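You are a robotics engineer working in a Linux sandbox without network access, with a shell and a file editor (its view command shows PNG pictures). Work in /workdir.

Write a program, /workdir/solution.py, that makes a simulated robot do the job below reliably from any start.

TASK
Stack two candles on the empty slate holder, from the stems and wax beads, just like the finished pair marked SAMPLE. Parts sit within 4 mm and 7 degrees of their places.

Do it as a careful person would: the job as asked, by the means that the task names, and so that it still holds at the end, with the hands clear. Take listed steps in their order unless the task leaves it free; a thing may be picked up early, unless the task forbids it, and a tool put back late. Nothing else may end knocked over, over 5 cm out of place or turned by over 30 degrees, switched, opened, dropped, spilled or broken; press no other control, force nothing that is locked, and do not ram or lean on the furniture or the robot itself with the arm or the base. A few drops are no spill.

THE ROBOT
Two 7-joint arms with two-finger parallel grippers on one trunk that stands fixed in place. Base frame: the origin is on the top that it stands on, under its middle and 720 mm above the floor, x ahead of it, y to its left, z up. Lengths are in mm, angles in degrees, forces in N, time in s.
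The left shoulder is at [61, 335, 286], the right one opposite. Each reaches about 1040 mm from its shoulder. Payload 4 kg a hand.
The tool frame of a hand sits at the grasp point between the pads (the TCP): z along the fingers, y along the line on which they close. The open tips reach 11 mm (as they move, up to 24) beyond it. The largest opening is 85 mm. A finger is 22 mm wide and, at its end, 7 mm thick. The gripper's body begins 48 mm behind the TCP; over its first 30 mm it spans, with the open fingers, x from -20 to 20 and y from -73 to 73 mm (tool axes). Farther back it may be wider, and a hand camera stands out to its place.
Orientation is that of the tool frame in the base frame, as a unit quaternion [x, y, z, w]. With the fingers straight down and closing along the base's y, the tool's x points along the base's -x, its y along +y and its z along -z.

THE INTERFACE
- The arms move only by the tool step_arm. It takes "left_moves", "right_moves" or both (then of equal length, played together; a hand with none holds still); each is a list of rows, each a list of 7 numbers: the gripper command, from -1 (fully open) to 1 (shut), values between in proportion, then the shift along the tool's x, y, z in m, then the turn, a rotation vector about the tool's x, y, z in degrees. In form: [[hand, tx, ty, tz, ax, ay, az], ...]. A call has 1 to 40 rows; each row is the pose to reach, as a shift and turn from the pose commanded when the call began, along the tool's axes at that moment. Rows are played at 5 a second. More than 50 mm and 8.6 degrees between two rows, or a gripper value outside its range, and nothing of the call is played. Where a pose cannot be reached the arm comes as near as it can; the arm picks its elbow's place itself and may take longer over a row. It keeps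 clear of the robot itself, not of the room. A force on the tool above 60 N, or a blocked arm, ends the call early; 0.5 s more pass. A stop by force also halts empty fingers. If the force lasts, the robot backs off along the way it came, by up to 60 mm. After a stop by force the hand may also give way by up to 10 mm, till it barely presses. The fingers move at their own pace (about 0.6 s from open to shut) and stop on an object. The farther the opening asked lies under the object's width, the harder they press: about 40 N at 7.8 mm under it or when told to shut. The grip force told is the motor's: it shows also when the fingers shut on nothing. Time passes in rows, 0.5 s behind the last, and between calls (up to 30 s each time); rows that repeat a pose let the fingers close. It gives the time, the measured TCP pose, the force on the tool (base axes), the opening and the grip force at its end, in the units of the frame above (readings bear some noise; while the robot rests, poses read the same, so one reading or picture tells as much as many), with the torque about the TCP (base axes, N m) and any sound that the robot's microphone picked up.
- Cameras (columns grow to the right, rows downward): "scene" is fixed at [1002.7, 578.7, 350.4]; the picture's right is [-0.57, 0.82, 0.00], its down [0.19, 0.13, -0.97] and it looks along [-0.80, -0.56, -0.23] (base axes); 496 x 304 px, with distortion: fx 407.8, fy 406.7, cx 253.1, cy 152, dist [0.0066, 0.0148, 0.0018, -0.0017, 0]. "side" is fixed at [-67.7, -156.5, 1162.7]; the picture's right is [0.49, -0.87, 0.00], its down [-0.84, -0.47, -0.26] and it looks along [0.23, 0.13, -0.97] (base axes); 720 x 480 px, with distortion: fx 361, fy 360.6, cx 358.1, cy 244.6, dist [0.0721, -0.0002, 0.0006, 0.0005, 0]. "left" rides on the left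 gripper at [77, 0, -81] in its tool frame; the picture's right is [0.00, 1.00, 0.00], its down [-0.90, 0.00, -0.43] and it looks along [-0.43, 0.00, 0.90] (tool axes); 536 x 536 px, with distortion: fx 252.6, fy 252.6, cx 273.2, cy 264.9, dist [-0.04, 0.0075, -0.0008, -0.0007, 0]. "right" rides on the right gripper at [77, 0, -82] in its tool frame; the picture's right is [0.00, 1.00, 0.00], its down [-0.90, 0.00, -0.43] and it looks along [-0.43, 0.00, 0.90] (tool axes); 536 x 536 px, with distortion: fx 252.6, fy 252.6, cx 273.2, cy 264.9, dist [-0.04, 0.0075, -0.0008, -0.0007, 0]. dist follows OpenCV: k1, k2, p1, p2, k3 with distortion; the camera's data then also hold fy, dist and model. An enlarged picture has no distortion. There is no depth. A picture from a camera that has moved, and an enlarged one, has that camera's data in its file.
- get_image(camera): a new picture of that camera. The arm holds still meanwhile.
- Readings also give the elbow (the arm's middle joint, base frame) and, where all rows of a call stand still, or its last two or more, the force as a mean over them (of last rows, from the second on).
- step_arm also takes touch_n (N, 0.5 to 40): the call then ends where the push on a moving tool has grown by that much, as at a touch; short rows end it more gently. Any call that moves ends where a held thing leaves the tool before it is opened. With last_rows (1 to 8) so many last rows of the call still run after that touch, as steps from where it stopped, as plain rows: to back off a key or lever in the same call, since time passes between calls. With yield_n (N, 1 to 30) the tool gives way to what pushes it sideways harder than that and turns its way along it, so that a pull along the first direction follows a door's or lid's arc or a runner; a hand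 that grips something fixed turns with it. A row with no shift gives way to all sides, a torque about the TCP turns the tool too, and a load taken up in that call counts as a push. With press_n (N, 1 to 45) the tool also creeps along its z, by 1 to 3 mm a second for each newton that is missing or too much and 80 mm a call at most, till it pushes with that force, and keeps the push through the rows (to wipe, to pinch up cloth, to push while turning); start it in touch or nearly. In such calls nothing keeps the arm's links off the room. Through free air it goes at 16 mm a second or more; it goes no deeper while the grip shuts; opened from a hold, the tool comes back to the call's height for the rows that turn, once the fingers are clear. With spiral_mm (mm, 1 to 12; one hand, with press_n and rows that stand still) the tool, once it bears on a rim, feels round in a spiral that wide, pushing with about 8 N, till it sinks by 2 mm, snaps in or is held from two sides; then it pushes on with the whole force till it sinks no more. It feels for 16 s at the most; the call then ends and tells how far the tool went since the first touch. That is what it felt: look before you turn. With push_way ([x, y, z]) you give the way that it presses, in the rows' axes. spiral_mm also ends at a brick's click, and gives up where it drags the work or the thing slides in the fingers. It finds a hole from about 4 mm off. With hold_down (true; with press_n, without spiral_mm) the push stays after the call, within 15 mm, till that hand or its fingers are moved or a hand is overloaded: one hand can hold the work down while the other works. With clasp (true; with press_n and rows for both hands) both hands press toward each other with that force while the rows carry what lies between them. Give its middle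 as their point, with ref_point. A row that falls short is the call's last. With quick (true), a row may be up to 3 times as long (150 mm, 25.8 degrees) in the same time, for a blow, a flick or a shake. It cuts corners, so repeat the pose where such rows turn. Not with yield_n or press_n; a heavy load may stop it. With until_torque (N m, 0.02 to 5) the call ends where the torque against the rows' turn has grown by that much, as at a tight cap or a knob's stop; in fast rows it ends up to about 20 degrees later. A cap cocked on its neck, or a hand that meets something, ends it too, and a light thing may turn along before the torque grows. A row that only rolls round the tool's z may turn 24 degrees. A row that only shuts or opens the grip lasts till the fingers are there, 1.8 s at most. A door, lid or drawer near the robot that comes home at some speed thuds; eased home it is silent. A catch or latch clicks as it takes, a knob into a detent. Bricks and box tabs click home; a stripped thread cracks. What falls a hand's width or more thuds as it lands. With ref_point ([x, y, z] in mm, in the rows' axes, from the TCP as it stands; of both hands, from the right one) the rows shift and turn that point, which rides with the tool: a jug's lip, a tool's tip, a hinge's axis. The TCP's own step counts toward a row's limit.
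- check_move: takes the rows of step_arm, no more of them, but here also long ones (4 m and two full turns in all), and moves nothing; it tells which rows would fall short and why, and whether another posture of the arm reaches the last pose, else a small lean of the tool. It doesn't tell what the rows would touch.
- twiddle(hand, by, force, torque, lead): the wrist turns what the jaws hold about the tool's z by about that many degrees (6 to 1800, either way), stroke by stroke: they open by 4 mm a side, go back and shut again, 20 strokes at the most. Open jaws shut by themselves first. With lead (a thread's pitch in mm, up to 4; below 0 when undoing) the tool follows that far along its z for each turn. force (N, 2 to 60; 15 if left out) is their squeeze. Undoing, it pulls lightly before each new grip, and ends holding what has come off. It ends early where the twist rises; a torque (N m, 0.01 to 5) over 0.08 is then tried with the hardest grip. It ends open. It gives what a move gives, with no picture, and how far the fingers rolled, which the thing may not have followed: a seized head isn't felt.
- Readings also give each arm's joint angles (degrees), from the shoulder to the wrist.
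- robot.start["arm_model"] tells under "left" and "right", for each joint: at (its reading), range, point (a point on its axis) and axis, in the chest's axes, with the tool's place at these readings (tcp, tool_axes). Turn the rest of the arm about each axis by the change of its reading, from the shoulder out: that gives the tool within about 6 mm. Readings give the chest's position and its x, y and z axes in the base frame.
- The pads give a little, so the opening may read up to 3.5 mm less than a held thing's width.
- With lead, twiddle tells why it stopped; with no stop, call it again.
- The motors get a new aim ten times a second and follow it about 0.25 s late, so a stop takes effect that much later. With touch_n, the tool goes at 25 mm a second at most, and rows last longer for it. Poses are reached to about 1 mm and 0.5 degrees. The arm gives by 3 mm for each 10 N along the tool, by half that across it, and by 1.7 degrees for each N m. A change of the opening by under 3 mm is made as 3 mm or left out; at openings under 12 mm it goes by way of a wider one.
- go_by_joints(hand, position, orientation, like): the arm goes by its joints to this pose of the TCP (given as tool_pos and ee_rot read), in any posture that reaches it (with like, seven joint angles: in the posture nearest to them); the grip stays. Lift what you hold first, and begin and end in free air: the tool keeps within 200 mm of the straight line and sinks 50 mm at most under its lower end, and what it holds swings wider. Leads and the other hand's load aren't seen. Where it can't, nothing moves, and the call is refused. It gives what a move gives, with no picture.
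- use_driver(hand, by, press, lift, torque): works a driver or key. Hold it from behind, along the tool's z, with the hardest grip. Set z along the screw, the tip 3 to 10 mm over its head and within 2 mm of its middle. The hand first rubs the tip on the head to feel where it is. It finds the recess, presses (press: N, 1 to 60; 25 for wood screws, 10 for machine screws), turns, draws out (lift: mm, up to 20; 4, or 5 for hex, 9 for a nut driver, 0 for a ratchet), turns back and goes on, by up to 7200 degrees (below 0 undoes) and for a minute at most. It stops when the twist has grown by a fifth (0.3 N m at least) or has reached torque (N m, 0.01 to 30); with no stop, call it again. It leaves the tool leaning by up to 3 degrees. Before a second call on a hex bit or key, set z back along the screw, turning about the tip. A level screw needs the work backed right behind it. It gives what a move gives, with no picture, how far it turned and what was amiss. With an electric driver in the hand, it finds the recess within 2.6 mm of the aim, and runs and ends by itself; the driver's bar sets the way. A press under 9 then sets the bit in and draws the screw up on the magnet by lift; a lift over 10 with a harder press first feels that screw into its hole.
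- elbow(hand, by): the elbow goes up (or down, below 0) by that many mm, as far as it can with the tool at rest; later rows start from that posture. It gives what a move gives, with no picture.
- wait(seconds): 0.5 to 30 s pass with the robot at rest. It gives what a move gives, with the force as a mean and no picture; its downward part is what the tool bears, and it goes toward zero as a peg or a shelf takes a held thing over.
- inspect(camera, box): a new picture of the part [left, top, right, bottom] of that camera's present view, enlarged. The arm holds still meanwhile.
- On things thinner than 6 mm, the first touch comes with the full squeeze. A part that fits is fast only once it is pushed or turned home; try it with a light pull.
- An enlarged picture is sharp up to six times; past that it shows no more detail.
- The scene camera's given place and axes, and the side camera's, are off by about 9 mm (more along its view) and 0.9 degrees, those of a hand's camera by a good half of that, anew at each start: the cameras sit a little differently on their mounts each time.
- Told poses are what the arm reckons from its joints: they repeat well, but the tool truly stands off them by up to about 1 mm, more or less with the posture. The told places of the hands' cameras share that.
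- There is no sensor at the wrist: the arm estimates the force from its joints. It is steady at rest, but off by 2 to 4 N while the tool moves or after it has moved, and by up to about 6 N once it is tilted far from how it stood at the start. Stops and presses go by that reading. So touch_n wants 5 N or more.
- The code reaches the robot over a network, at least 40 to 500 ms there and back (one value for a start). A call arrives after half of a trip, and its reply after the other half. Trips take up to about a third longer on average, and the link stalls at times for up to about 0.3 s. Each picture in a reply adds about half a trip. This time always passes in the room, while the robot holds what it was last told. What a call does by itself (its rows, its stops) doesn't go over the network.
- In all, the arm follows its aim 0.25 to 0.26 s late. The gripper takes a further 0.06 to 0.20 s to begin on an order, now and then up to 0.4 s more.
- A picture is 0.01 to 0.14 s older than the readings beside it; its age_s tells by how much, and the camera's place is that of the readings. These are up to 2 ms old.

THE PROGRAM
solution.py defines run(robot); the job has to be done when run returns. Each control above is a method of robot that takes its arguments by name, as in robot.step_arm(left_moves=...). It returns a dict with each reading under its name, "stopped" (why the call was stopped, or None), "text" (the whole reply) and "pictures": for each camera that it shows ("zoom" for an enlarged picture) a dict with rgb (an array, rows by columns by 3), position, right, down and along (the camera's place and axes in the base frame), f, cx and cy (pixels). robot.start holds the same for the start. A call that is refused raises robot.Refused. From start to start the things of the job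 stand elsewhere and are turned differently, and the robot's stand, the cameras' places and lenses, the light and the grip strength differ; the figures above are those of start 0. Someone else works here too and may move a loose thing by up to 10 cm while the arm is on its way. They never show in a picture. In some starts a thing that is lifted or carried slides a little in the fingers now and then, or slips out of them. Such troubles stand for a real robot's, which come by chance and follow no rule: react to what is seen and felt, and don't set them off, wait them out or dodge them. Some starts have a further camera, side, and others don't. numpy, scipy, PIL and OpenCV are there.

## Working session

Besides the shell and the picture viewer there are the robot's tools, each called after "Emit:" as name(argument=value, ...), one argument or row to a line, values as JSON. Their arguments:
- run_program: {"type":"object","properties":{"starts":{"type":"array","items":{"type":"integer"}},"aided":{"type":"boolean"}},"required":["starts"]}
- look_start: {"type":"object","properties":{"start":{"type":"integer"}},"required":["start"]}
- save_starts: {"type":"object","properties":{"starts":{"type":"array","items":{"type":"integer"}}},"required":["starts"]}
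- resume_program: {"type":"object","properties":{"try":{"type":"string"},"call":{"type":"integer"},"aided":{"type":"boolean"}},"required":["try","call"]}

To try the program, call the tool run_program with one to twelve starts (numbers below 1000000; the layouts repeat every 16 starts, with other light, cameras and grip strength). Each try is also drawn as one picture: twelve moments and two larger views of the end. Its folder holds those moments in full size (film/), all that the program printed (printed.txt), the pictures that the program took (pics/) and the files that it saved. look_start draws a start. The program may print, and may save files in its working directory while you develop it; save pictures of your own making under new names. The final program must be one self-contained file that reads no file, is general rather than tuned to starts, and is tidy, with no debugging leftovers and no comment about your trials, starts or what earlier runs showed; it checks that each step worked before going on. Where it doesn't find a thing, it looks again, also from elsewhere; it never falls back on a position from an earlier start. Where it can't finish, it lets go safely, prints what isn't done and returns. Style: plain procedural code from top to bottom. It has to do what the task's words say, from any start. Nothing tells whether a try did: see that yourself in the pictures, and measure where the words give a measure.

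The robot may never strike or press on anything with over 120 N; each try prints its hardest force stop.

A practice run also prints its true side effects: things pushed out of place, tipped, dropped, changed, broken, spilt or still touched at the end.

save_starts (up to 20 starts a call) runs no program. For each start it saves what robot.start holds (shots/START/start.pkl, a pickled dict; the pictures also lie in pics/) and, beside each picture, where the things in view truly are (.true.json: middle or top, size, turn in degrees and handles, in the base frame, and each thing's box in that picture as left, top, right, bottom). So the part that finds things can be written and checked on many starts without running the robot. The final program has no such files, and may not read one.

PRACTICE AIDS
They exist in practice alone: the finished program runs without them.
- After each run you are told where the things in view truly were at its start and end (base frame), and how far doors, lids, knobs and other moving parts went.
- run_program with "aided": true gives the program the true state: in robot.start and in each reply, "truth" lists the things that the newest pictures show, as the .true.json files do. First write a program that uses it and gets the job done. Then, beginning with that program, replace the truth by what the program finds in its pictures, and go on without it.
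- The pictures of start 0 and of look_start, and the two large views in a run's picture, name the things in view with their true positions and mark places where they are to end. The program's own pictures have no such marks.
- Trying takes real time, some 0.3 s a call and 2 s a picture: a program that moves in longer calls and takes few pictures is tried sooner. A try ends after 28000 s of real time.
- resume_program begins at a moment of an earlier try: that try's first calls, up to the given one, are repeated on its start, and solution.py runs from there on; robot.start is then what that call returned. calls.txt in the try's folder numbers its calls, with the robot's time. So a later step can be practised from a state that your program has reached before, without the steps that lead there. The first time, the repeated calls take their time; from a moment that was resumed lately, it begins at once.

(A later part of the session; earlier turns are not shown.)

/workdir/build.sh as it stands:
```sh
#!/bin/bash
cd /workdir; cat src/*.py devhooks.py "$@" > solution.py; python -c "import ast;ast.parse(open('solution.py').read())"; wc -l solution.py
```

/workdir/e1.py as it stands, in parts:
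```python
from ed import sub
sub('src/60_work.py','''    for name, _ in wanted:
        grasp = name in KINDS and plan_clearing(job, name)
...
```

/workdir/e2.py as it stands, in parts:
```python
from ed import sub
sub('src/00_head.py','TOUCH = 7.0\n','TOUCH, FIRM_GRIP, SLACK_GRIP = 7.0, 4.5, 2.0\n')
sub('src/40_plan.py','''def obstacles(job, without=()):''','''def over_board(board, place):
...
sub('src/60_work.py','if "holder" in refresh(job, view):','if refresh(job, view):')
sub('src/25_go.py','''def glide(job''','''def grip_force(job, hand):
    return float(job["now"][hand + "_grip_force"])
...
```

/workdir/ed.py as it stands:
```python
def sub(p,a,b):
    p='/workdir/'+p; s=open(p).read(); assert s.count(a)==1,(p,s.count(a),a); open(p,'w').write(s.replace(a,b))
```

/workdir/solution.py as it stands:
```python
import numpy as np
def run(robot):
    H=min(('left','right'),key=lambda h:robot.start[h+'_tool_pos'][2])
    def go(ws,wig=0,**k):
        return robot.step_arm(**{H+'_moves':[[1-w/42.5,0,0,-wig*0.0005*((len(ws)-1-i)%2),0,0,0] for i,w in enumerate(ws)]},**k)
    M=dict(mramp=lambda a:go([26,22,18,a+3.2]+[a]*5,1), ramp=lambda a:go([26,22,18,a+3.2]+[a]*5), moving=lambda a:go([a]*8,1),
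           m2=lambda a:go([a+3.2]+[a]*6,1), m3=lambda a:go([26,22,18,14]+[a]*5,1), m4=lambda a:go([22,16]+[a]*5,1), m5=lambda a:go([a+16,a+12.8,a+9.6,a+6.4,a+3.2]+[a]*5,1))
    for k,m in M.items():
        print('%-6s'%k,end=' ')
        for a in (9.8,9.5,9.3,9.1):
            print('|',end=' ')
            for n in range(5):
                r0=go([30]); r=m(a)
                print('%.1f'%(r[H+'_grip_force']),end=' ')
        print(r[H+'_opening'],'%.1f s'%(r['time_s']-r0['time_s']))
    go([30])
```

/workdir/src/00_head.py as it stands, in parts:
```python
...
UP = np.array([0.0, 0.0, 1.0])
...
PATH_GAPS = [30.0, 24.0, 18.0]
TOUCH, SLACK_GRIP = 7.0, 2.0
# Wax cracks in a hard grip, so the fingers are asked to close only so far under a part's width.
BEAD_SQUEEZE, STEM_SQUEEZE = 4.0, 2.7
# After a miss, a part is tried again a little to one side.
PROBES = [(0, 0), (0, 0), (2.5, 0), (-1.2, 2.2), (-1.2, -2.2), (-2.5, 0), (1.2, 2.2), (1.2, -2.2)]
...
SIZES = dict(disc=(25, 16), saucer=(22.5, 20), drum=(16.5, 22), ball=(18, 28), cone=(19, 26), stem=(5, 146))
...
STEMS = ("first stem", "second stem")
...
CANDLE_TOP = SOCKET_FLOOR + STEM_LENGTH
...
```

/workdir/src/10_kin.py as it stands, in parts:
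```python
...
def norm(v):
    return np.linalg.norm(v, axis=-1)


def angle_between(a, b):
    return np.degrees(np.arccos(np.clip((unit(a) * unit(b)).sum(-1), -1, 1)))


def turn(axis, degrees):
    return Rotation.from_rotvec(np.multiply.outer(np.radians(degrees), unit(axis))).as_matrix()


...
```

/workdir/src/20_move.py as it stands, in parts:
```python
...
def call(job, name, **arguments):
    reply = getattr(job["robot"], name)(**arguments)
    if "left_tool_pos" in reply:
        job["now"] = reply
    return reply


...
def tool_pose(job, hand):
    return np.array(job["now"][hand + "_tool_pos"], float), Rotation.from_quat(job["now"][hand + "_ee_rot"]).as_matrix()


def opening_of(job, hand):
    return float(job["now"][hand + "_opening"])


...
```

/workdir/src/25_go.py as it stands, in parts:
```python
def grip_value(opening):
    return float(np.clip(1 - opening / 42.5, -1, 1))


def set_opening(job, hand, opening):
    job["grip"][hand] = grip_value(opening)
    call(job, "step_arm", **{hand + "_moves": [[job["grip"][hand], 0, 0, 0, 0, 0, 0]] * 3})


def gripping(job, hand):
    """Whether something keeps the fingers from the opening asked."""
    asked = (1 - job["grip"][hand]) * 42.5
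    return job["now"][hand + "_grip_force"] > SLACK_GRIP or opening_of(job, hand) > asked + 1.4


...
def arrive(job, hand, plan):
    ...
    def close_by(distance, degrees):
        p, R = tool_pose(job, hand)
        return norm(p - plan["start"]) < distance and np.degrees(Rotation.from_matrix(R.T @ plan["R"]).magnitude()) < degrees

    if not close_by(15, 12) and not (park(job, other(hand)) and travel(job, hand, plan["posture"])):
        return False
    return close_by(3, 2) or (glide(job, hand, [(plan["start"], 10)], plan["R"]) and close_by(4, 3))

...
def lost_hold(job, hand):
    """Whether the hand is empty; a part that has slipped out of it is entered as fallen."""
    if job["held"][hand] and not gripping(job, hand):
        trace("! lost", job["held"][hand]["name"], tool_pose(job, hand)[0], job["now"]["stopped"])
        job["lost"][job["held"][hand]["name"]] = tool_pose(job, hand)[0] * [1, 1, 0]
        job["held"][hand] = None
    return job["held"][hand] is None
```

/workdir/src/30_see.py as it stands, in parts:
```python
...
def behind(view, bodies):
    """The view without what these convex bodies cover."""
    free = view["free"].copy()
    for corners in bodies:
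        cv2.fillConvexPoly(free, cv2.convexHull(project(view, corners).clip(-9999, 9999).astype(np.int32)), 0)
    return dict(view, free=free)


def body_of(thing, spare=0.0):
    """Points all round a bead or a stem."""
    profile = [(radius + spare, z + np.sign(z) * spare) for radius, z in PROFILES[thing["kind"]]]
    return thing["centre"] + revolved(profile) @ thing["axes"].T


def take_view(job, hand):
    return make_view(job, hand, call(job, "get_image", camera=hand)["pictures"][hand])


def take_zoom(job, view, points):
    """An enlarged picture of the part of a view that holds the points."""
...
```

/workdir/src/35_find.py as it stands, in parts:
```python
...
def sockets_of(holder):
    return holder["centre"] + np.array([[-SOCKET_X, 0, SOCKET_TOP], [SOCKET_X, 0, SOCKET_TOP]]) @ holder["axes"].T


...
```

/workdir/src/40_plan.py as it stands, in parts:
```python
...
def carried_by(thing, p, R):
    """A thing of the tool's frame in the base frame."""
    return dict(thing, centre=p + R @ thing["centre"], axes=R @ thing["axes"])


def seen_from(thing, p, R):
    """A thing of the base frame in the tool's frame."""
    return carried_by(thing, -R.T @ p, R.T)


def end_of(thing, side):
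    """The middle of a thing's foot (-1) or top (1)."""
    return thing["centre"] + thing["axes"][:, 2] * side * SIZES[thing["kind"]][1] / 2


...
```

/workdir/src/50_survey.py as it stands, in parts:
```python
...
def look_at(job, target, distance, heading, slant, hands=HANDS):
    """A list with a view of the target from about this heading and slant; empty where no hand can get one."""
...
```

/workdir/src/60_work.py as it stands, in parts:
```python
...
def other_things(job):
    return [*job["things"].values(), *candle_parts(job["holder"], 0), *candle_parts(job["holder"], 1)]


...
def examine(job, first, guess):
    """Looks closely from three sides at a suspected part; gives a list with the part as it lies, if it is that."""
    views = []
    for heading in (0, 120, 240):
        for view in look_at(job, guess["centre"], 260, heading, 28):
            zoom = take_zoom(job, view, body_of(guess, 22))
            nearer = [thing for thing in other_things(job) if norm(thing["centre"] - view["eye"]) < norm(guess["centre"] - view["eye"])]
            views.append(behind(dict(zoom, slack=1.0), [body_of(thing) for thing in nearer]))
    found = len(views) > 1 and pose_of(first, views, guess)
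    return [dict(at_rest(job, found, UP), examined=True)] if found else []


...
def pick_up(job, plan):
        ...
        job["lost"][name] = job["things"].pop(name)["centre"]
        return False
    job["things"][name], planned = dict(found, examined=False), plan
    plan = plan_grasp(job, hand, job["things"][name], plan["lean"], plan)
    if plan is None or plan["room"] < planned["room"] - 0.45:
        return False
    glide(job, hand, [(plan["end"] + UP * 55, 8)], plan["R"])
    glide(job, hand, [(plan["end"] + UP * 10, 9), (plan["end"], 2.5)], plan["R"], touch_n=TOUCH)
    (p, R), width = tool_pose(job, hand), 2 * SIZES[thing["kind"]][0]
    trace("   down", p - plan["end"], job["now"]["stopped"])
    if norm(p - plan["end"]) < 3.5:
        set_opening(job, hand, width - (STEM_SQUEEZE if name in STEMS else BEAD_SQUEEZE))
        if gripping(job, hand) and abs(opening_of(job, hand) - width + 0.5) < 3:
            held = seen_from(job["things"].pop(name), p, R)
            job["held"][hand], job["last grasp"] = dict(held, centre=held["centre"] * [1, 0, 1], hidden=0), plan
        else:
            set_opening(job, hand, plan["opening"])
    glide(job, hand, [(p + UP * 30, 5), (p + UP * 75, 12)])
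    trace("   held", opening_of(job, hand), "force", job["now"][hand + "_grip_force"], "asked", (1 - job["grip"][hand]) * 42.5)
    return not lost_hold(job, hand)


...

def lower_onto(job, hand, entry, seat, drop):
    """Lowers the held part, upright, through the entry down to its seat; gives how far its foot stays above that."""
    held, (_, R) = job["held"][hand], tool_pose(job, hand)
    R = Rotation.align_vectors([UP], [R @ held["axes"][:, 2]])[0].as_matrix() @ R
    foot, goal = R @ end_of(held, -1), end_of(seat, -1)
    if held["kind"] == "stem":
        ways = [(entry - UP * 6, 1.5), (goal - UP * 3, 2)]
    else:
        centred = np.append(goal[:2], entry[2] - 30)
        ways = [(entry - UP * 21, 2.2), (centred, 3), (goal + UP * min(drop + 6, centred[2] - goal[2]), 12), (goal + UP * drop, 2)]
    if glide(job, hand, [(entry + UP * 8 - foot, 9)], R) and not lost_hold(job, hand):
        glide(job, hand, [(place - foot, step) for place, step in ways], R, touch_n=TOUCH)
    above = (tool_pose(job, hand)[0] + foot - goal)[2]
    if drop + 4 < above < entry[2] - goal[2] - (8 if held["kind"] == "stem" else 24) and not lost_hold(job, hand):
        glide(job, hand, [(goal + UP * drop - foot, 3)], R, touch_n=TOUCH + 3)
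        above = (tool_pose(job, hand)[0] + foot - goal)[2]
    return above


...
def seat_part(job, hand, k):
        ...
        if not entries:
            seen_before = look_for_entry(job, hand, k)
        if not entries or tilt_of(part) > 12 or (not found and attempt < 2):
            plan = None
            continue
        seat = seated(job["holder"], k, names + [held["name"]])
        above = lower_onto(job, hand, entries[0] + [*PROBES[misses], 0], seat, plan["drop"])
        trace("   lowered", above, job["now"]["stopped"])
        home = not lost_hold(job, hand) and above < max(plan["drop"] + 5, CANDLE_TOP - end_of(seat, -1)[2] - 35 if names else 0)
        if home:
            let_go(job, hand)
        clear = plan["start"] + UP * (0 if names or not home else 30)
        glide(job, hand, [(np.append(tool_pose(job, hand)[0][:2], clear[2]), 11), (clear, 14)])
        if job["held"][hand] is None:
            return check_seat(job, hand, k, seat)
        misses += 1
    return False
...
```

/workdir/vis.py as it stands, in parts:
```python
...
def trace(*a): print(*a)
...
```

```bash
cd /workdir && python - <<'EOF'
from ed import sub
sub('src/00_head.py','''TOUCH, SLACK_GRIP = 7.0, 2.0
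# Wax cracks in a hard grip, so the fingers are asked to close only so far under a part's width.
BEAD_SQUEEZE, STEM_SQUEEZE = 4.0, 2.7
''','''TOUCH, SOUND_GRIP, SLACK_GRIP = 7.0, 1.9, 0.5
# Wax cracks in a hard grip, so the fingers close through these openings, counted from a part's width.
BEAD_CLOSING, STEM_CLOSING = [-4.0] * 3, [16, 12, 8, 2.45] + [-0.75] * 5
''')
sub('src/25_go.py','''def set_opening(job, hand, opening):
    job["grip"][hand] = grip_value(opening)
    call(job, "step_arm", **{hand + "_moves": [[job["grip"][hand], 0, 0, 0, 0, 0, 0]] * 3})
''','''def set_opening(job, hand, *openings):
    job["grip"][hand] = grip_value(openings[-1])
    call(job, "step_arm", **{hand + "_moves": [[grip_value(opening), 0, 0, 0, 0, 0, 0] for opening in openings]})


def close_on(job, hand, kind, opening):
    """Closes the fingers from an opening onto a part; tells whether they hold it, and else opens them again."""
    width = 2 * SIZES[kind][0]
    for closing in [STEM_CLOSING] * 5 if kind == "stem" else [BEAD_CLOSING]:
        set_opening(job, hand, *np.minimum(np.add(closing, width), opening))
        if job["now"][hand + "_grip_force"] > SOUND_GRIP and abs(opening_of(job, hand) - width + 0.5) < 3:
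            return True
        trace("   weak", opening_of(job, hand), job["now"][hand + "_grip_force"])
        set_opening(job, hand, opening)
    return False
''')
sub('src/60_work.py','''    (p, R), width = tool_pose(job, hand), 2 * SIZES[thing["kind"]][0]
    trace("   down", p - plan["end"], job["now"]["stopped"])
    if norm(p - plan["end"]) < 3.5:
        set_opening(job, hand, width - (STEM_SQUEEZE if name in STEMS else BEAD_SQUEEZE))
        if gripping(job, hand) and abs(opening_of(job, hand) - width + 0.5) < 3:
            held = seen_from(job["things"].pop(name), p, R)
            job["held"][hand], job["last grasp"] = dict(held, centre=held["centre"] * [1, 0, 1], hidden=0), plan
        else:
            set_opening(job, hand, plan["opening"])
''','''    p, R = tool_pose(job, hand)
    trace("   down", p - plan["end"], job["now"]["stopped"])
    if norm(p - plan["end"]) < 3.5 and close_on(job, hand, thing["kind"], plan["opening"]):
        held = seen_from(job["things"].pop(name), p, R)
        job["held"][hand], job["last grasp"] = dict(held, centre=held["centre"] * [1, 0, 1], hidden=0), plan
''')
sub('src/60_work.py','''def lower_onto(job''','''def pushed_up(job, hand):
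    """How far the lightly held stem has been pushed up between the fingers, which is entered in its hold."""
    view, (p, R) = take_view(job, hand), tool_pose(job, hand)
    stem = carried_by(job["held"][hand], p, R)
    guesses = [dict(stem, centre=stem["centre"] + UP * rise, hidden=100) for rise in range(-3, 28, 2)]
    zoom = take_zoom(job, view, np.vstack([body_of(stem, 6), body_of(guesses[-1], 6)]))
    fits = [fit([dict(zoom, free=np.ones_like(zoom["free"]))], guess, [0.7, 0.7, 2, 0, 0, 0], 1.5) for guess in guesses]
    found = max((one for one in fits if one["inner"] > 0.7), key=grade, default=stem)
    trace("   pushed", found["centre"] - stem["centre"], found)
    job["held"][hand] = seen_from(dict(found, hidden=0), p, R)
    return (found["centre"] - stem["centre"])[2]


def lower_onto(job''')
sub('src/60_work.py','''        above = (tool_pose(job, hand)[0] + foot - goal)[2]
    return above
''','''        above = (tool_pose(job, hand)[0] + foot - goal)[2]
    return above + (pushed_up(job, hand) if held["kind"] == "stem" and not lost_hold(job, hand) else 0)
''')
sub('src/60_work.py','''above < max(plan["drop"] + 5, CANDLE_TOP - end_of(seat, -1)[2] - 35 if names else 0)''','''above < max(plan["drop"] + 5, CANDLE_TOP - end_of(seat, -1)[2] - 35 if names else 9)''')
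sub('src/60_work.py','''    for heading in (0, 120, 240):
        for view in look_at(job, guess["centre"], 260, heading, 28):
            zoom = take_zoom(job, view, body_of(guess, 22))
            nearer = [thing for thing in other_things(job) if norm(thing["centre"] - view["eye"]) < norm(guess["centre"] - view["eye"])]
            views.append(behind(dict(zoom, slack=1.0), [body_of(thing) for thing in nearer]))
''','''    for distance, heading in [(260, 0), (260, 120), (260, 240), (370, 60), (370, 180), (370, 300)]:
        for view in look_at(job, place, distance, heading, 28) if len(views) < 3 else []:
            if all(angle_between(view["eye"] - place, earlier["eye"] - place) > 15 for earlier in views):
                zoom = take_zoom(job, view, body_of(guess, 22))
                nearer = [thing for thing in other_things(job) if norm(thing["centre"] - view["eye"]) < norm(place - view["eye"])]
                views.append(behind(dict(zoom, slack=1.0), [body_of(thing) for thing in nearer]))
''')
sub('src/60_work.py','''if it is that."""
    views = []
''','''if it is that."""
    views, place = [], guess["centre"]
''')
EOF
cat > stemhook.py <<'EOF'


_next = next_parts
def next_parts(job): return [x for x in _next(job) if x[0] in STEMS]
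_lower = lower_onto; _M = []
def lower_onto(job, hand, entry, seat, drop):
    if seat["name"] == "second stem" and not _M:
        _M.append(1); entry = entry + turn(UP, job["random"].random() * 360)[:, 0] * MISS[int(job["now"]["time_s"] * 10) % len(MISS)]; trace("forced miss", entry - sockets_of(job["holder"]))
    r = _lower(job, hand, entry, seat, drop); trace("   force", job["now"][hand + "_grip_force"]); return r
MISS = [6]
EOF
./build.sh stemhook.py
```

```text
1831 solution.py
```

Emit:
run_program(
  starts=[2,5,29],
  aided=true,
)

```text
start 2: the program ran to its end; ended at 276 s after 90 calls; force stops 0; side effects: none; picture: runs/038_start2/film.png
truly, at the start (base frame, mm): slate holder middle [131.0, -136.0, 17.0], turned 18.0 degrees; wax stem middle [-180.0, -304.0, 79.0], turned 135.0 degrees; wax stem middle [304.0, 180.0, 79.0], turned 135.0 degrees; blue wax bead middle [399.0, 216.0, 8.0], turned 28.0 degrees; pink wax bead middle [-177.0, -421.0, 14.0], turned -31.0 degrees; yellow wax bead middle [-67.0, -161.0, 16.0], turned -172.0 degrees; green wax bead middle [194.0, 117.0, 17.0], turned -50.0 degrees; red wax bead middle [-55.0, -367.0, 16.0], turned -71.0 degrees; purple wax bead middle [-12.0, -264.0, 16.0], turned -50.0 degrees; orange wax bead middle [217.0, 182.0, 11.0], turned 100.0 degrees; white wax bead middle [241.0, 26.0, 14.0], turned 132.0 degrees; teal wax bead middle [-248.0, -225.0, 14.0], turned -162.0 degrees; brown wax bead middle [339.0, 29.0, 17.0], turned -171.0 degrees; right bead board middle [276.0, 92.0, 15.0], turned 45.0 degrees
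truly, at the end (base frame, mm): slate holder middle [131.0, -136.0, 17.0], turned 18.0 degrees; wax stem middle [76.0, -154.0, 89.0], turned 97.0 degrees; wax stem middle [186.0, -118.0, 89.0], turned -89.0 degrees; blue wax bead middle [399.0, 216.0, 8.0], turned 28.0 degrees; pink wax bead middle [-177.0, -421.0, 14.0], turned -31.0 degrees; yellow wax bead middle [-67.0, -161.0, 16.0], turned -172.0 degrees; green wax bead middle [194.0, 117.0, 17.0], turned -50.0 degrees; red wax bead middle [-55.0, -367.0, 16.0], turned -71.0 degrees; purple wax bead middle [-12.0, -264.0, 16.0], turned -50.0 degrees; orange wax bead middle [217.0, 182.0, 11.0], turned 100.0 degrees; white wax bead middle [241.0, 26.0, 14.0], turned 132.0 degrees; teal wax bead middle [-248.0, -225.0, 14.0], turned -162.0 degrees; brown wax bead middle [339.0, 29.0, 17.0], turned -171.0 degrees
The sample shows, from the bottom up: [['blue', 'pink', 'yellow', 'green', 'red'], ['purple', 'orange', 'white', 'teal', 'brown']]
Not done, these parts are not seated: blue, white, yellow, purple, green, orange, pink, teal, red, brown
TRUTH n 12 worst off 396.1 tilt 13 z [8, 11, 14, 14, 14, 16, 16, 16, 17, 17, 89, 89]

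start 5: the program ran to its end; ended at 447 s after 167 calls; force stops 0; side effects: stack stem is still touched; picture: runs/038_start5/film.png
truly, at the start (base frame, mm): slate holder middle [104.0, -115.0, 17.0], turned 49.0 degrees; wax stem middle [-180.0, -304.0, 79.0], turned 135.0 degrees; wax stem middle [307.0, 177.0, 79.0], turned 140.0 degrees; blue wax bead middle [355.0, 159.0, 14.0], turned -37.0 degrees; pink wax bead middle [-62.0, -409.0, 14.0], turned -71.0 degrees; yellow wax bead middle [-75.0, -221.0, 16.0], turned -175.0 degrees; green wax bead middle [112.0, 97.0, 11.0], turned 108.0 degrees; red wax bead middle [-158.0, -373.0, 19.0], turned -35.0 degrees; purple wax bead middle [-56.0, -136.0, 14.0], turned 37.0 degrees; orange wax bead middle [154.0, 148.0, 11.0], turned 161.0 degrees; white wax bead middle [247.0, -26.0, 14.0], turned 110.0 degrees; teal wax bead middle [-223.0, -197.0, 14.0], turned 27.0 degrees; brown wax bead middle [302.0, 38.0, 19.0], turned -41.0 degrees; right bead board middle [287.0, 87.0, 15.0], turned 50.0 degrees
truly, at the end (base frame, mm): slate holder middle [95.0, -112.0, 17.0], turned 54.0 degrees; wax stem middle [309.0, 599.0, 279.0], turned 176.0 degrees; wax stem middle [61.0, -159.0, 89.0], turned -63.0 degrees; blue wax bead middle [355.0, 159.0, 14.0], turned -37.0 degrees; pink wax bead middle [-62.0, -409.0, 14.0], turned -71.0 degrees; yellow wax bead middle [-75.0, -221.0, 16.0], turned -175.0 degrees; green wax bead middle [112.0, 97.0, 11.0], turned 108.0 degrees; red wax bead middle [-158.0, -373.0, 19.0], turned -35.0 degrees; purple wax bead middle [-56.0, -136.0, 14.0], turned 37.0 degrees; orange wax bead middle [154.0, 148.0, 11.0], turned 161.0 degrees; white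 wax bead middle [247.0, -26.0, 14.0], turned 110.0 degrees; teal wax bead middle [-223.0, -197.0, 14.0], turned 27.0 degrees; brown wax bead middle [302.0, 38.0, 19.0], turned -41.0 degrees
The sample shows, from the bottom up: [['blue', 'pink', 'yellow', 'green', 'red'], ['purple', 'orange', 'white', 'teal', 'brown']]
Not done, these parts are not seated: blue, white, yellow, purple, green, orange, pink, teal, red, brown
TRUTH n 12 worst off 688.0 tilt 72 z [11, 11, 14, 14, 14, 14, 14, 16, 19, 19, 89, 279]

start 29: the program ran to its end; ended at 303 s after 103 calls; force stops 0; side effects: none; picture: runs/038_start29/film.png
truly, at the start (base frame, mm): slate holder middle [132.0, -100.0, 17.0], turned 93.0 degrees; wax stem middle [-180.0, -304.0, 79.0], turned 135.0 degrees; wax stem middle [304.0, 180.0, 79.0], turned 135.0 degrees; blue wax bead middle [479.0, 118.0, 8.0], turned 71.0 degrees; pink wax bead middle [-201.0, -410.0, 14.0], turned 2.0 degrees; yellow wax bead middle [-80.0, -135.0, 13.0], turned -139.0 degrees; green wax bead middle [147.0, 87.0, 15.0], turned -76.0 degrees; red wax bead middle [-126.0, -465.0, 13.0], turned 31.0 degrees; purple wax bead middle [-4.0, -200.0, 16.0], turned -103.0 degrees; orange wax bead middle [226.0, 192.0, 11.0], turned -103.0 degrees; white wax bead middle [246.0, 96.0, 14.0], turned 50.0 degrees; teal wax bead middle [-232.0, -200.0, 14.0], turned -6.0 degrees; brown wax bead middle [308.0, 42.0, 19.0], turned -50.0 degrees; right bead board middle [276.0, 92.0, 15.0], turned 45.0 degrees
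truly, at the end (base frame, mm): slate holder middle [132.0, -100.0, 17.0], turned 93.0 degrees; wax stem middle [128.0, -42.0, 89.0], turned 90.0 degrees; wax stem middle [135.0, -158.0, 89.0], turned 148.0 degrees; blue wax bead middle [479.0, 118.0, 8.0], turned 71.0 degrees; pink wax bead middle [-201.0, -410.0, 14.0], turned 2.0 degrees; yellow wax bead middle [-80.0, -135.0, 13.0], turned -139.0 degrees; green wax bead middle [147.0, 88.0, 15.0], turned -76.0 degrees; red wax bead middle [-126.0, -465.0, 13.0], turned 31.0 degrees; purple wax bead middle [-4.0, -200.0, 16.0], turned -103.0 degrees; orange wax bead middle [226.0, 192.0, 11.0], turned -103.0 degrees; white wax bead middle [246.0, 96.0, 14.0], turned 50.0 degrees; teal wax bead middle [-232.0, -200.0, 14.0], turned -6.0 degrees; brown wax bead middle [308.0, 42.0, 19.0], turned -50.0 degrees
The sample shows, from the bottom up: [['blue', 'pink', 'yellow', 'green', 'red'], ['purple', 'orange', 'white', 'teal', 'brown']]
Not done, these parts are not seated: blue, white, yellow, purple, green, orange, pink, teal, red, brown
TRUTH n 12 worst off 420.1 tilt 15 z [8, 11, 13, 13, 14, 14, 14, 15, 16, 19, 89, 89]
```

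```bash
cd /workdir && for s in 2 5 29; do echo == $s; cut -c1-150 runs/038_start$s/trace.txt | sed 's/stopped in row/STOP/; s/(.* hand): the force.*//' | head -36; done
```

```text
== 2
[43|13|170] first stem right 20 room 1.00 measured <[-180.1, -303.4, 79.0] t0.3 err[-0.1, 0.6, -0.0] t0 1.00/0.97/0.35/1.00>
[45|13|177]    down [0.5, 0.1, 0.3] None
[46|13|180]    weak 9.9 1.8
[49|13|187]    held 9.9 force 3.2 asked 9.2
[53|15|195]    in hand <[91.0, -138.4, 128.4] t0.2 err[-0.0, 0.6, -0.6] t0 1.00/0.68/0.95/1.00> socket [75.6, -153.7, 34.0] True drop 0.0
[57|17|204]    pushed [0.0, 0.0, 0.0] <[75.4, -152.5, 87.5] t0.1 err[-0.6, 1.5, -1.5] t0 1.00/0.68/0.95/1.00>
[57|17|204]    force 3.4
[57|17|204]    lowered -1.5 STOP 18 
[60|18|210]    check <[75.0, -153.5, 89.0] t1.0 err[0.0, 0.5, -0.0] t0 1.00/0.96/0.96/1.00>
[65|20|222] second stem right 20 room 1.00 measured <[304.2, 179.0, 79.0] t0.1 err[0.2, -1.0, -0.0] t0 1.00/0.86/0.35/0.80>
[67|20|228]    down [0.0, 0.2, -0.1] None
[69|20|234]    held 9.9 force 3.8 asked 9.2
[73|22|244]    in hand <[205.5, -108.9, 128.3] t0.2 err[0.5, 1.1, 0.3] t0 1.00/0.73/0.92/1.00> socket [186.3, -118.5, 34.0] True drop 0.0
[73|22|244] forced miss [[116.5, 35.2, 0.0], [6.0, -0.1, 0.0]]
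[77|24|251]    pushed [0.0, 0.0, 0.0] <[193.2, -118.1, 106.0] t0.3 err[0.2, 0.9, -2.0] t0 1.00/0.73/0.92/1.00>
[77|24|251]    force 3.6
[77|24|251]    lowered 17.0 STOP 10 
[80|26|254]    in hand <[205.0, -109.2, 130.9] t0.5 err[0.0, 0.8, -1.1] t1 1.00/0.67/0.89/1.00> socket [186.2, -118.5, 34.0] True drop 0.0
[84|28|264]    pushed [-0.0, 0.3, -1.2] <[186.3, -117.5, 86.8] t0.5 err[0.3, 1.5, -2.2] t0 1.00/0.68/0.88/1.00>
[84|28|264]    force 3.7
[84|28|264]    lowered -2.3 STOP 18 
[87|29|268]    check <[185.6, -118.3, 89.0] t0.7 err[-0.4, -0.3, -0.0] t0 1.00/0.91/0.91/1.00>
== 5
[45|13|158] first stem right 20 room 1.00 measured <[307.1, 175.7, 79.2] t0.1 err[0.1, -1.3, 0.2] t0 1.00/0.78/0.73/0.72>
[47|13|163]    down [0.3, 0.3, 0.0] None
[48|13|166]    weak 10.0 0.3
[51|13|172]    held 9.6 force 1.4 asked 9.2
[55|15|182]    in hand <[81.8, -144.5, 128.4] t0.5 err[-0.2, 0.5, -0.6] t0 1.00/0.71/0.95/1.00> socket [65.5, -158.6, 34.0] True drop 0.0
[59|17|189]    pushed [0.2, 0.1, 0.3] <[65.2, -158.4, 87.5] t0.1 err[0.2, 0.6, -1.5] t1 1.00/0.46/0.88/1.00>
[59|17|189]    force 2.5
[59|17|189]    lowered -1.5 None
[62|18|194]    check <[65.8, -158.5, 89.0] t1.5 err[-0.2, -0.5, -0.0] t1 1.00/0.89/0.89/1.00>
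[68|20|205] second stem right 20 room 1.00 measured <[-179.8, -303.1, 79.2] t0.1 err[0.2, 0.9, 0.2] t0 1.00/0.98/0.38/1.00>
[70|20|211]    down [-0.1, -0.3, 0.3] None
[72|20|216]    held 9.6 force 2.1 asked 9.2
[77|22|224]    in hand <[159.3, -57.8, 127.3] t0.3 err[0.3, 1.2, -0.7] t0 1.00/0.69/0.92/1.00> socket [142.1, -71.1, 34.0] True drop 0.0
[77|22|224] forced miss [[80.0, 92.1, 0.0], [3.6, 4.8, 0.0]]
[81|24|233]    pushed [0.0, 0.0, 0.0] <[141.9, -71.1, 86.4] t0.1 err[-0.1, -0.1, -20.6] t4 1.00/0.69/0.92/1.00>
[81|24|233]    force 3.0
[81|24|233]    lowered -2.6 None
[84|25|237]    check None
[94|26|267]    check None
[102|27|293]    check None
[104|28|298]    check None
[123|35|345] ! examined <[202.5, -207.5, 10.0] t90.0 err[0.5, 3.5, 5.0] t90 > <[201.6, -211.0, 5.1] t90.0 err[-0.4, -0.0, 0.1] t90 1.00/0.97/0.83/1.00
[132|37|371] second stem left -70 room 0.74 measured <[201.8, -211.6, 5.1] t89.7 err[-0.2, -0.6, 0.1] t90 0.49/1.00/1.00/0.99>
[134|37|376]    down [0.2, -0.8, 1.1] None
[135|37|379]    weak 9.2 1.8
[137|37|382]    weak 9.6 0.0
[139|37|386]    weak 9.2 1.0
[141|37|390]    weak 9.2 0.0
[144|37|396]    held 9.2 force 1.8 asked 9.2
[148|39|403]    in hand None socket [141.6, -71.2, 34.0] False drop 0.0
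[156|43|426]    in hand None socket [141.4, -71.9, 34.0] False drop 0.0
[158|45|426]    in hand None socket [141.4, -71.9, 34.0] False drop 0.0
[160|45|436] ! lost second stem [169.7, -74.4, 86.3] None
[160|45|436]    force 0.1
[160|45|436]    lowered -3.1 None
[162|46|438]    check <[135.0, -69.1, 88.8] t5.0 err[9.0, -2.1, -0.2] t4 0.63/0.89/0.89/0.70>
== 29
[48|13|167] first stem left 20 room 1.00 measured <[305.2, 180.6, 79.3] t0.1 err[1.2, 0.6, 0.3] t0 1.00/0.83/0.92/1.00>
[50|13|172]    down [-0.1, 0.7, 0.5] None
[52|13|178]    held 9.9 force 3.0 asked 9.2
[56|15|184]    in hand <[152.5, -145.3, 129.4] t0.7 err[0.5, 0.7, 1.4] t1 1.00/0.86/0.97/1.00> socket [135.7, -157.8, 34.0] True drop 0.0
[60|17|192]    pushed [-0.6, -0.8, 1.0] <[135.8, -159.7, 90.2] t0.2 err[0.8, -0.7, 1.2] t1 1.00/0.60/0.85/1.00>
[60|17|192]    force 3.5
[60|17|192]    lowered 1.2 None
[63|18|196]    check <[135.1, -156.8, 89.0] t1.4 err[0.1, 0.2, -0.0] t1 1.00/0.96/0.96/0.92>
[74|20|234] second stem right 20 room 1.00 measured <[-180.2, -303.4, 79.3] t0.2 err[-0.2, 0.6, 0.3] t0 1.00/0.89/0.46/1.00>
[76|20|239]    down [0.1, 0.2, -0.0] None
[78|20|244]    held 9.7 force 3.3 asked 9.2
[85|22|274]    in hand <[143.7, -26.3, 129.4] t0.3 err[-0.3, 0.7, 0.4] t0 1.00/0.69/0.97/1.00> socket [128.4, -42.1, 34.0] True drop 0.0
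[85|22|274] forced miss [[-5.3, 121.6, 0.0], [1.4, 5.8, 0.0]]
[89|24|280]    pushed [0.0, 0.0, 0.0] <[129.7, -35.3, 106.3] t0.3 err[-0.3, 0.7, -1.7] t0 1.00/0.69/0.97/1.00>
[89|24|280]    force 3.9
[89|24|280]    lowered 17.3 STOP 9 
[92|26|282]    in hand <[144.3, -26.7, 130.0] t0.3 err[0.3, 1.3, -1.0] t0 1.00/0.63/0.95/1.00> socket [128.3, -42.0, 34.0] True drop 0.0
[96|28|290]    pushed [0.0, 0.0, 0.0] <[128.7, -41.3, 88.2] t0.4 err[-0.3, 1.7, -0.8] t0 1.00/0.63/0.95/1.00>
[96|28|290]    force 3.2
[96|28|290]    lowered -0.7 None
[99|29|295]    check <[127.6, -42.0, 89.0] t0.7 err[-0.4, -0.0, -0.0] t0 1.00/0.96/0.96/0.83>
```

```bash
cd /workdir && ls && wc -l src/* && cat build.sh
```

```text
__pycache__
aided.py
build.sh
collect.py
common.py
dev.py
devhooks.py
drophook.py
e1.py
e2.py
ed.py
ev.py
feas.py
good_v1.py
good_v2.py
good_v3.py
held.pkl
job_green.pkl
job_red.pkl
mkheld.py
mont.py
pics
rl.py
runs
shots
slabrows.npy
solution.py
src
start0
stemhook.py
surveys.py
t1.py
t10.py
t11.py
t12.py
t13.py
t14.py
t15.py
t16.py
t17.py
t18.py
t19.py
t2.py
t20.py
t3.py
t4.py
t5.py
t6.py
t7.py
t8.py
t9.py
v
vis.py
   87 src/00_head.py
  169 src/10_kin.py
  138 src/20_move.py
  120 src/25_go.py
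  225 src/30_see.py
  187 src/35_find.py
   56 src/36_sample.py
  246 src/40_plan.py
  103 src/50_survey.py
  448 src/60_work.py
 1779 total
#!/bin/bash
cd /workdir; cat src/*.py devhooks.py "$@" > solution.py; python -c "import ast;ast.parse(open('solution.py').read())"; wc -l solution.py
```

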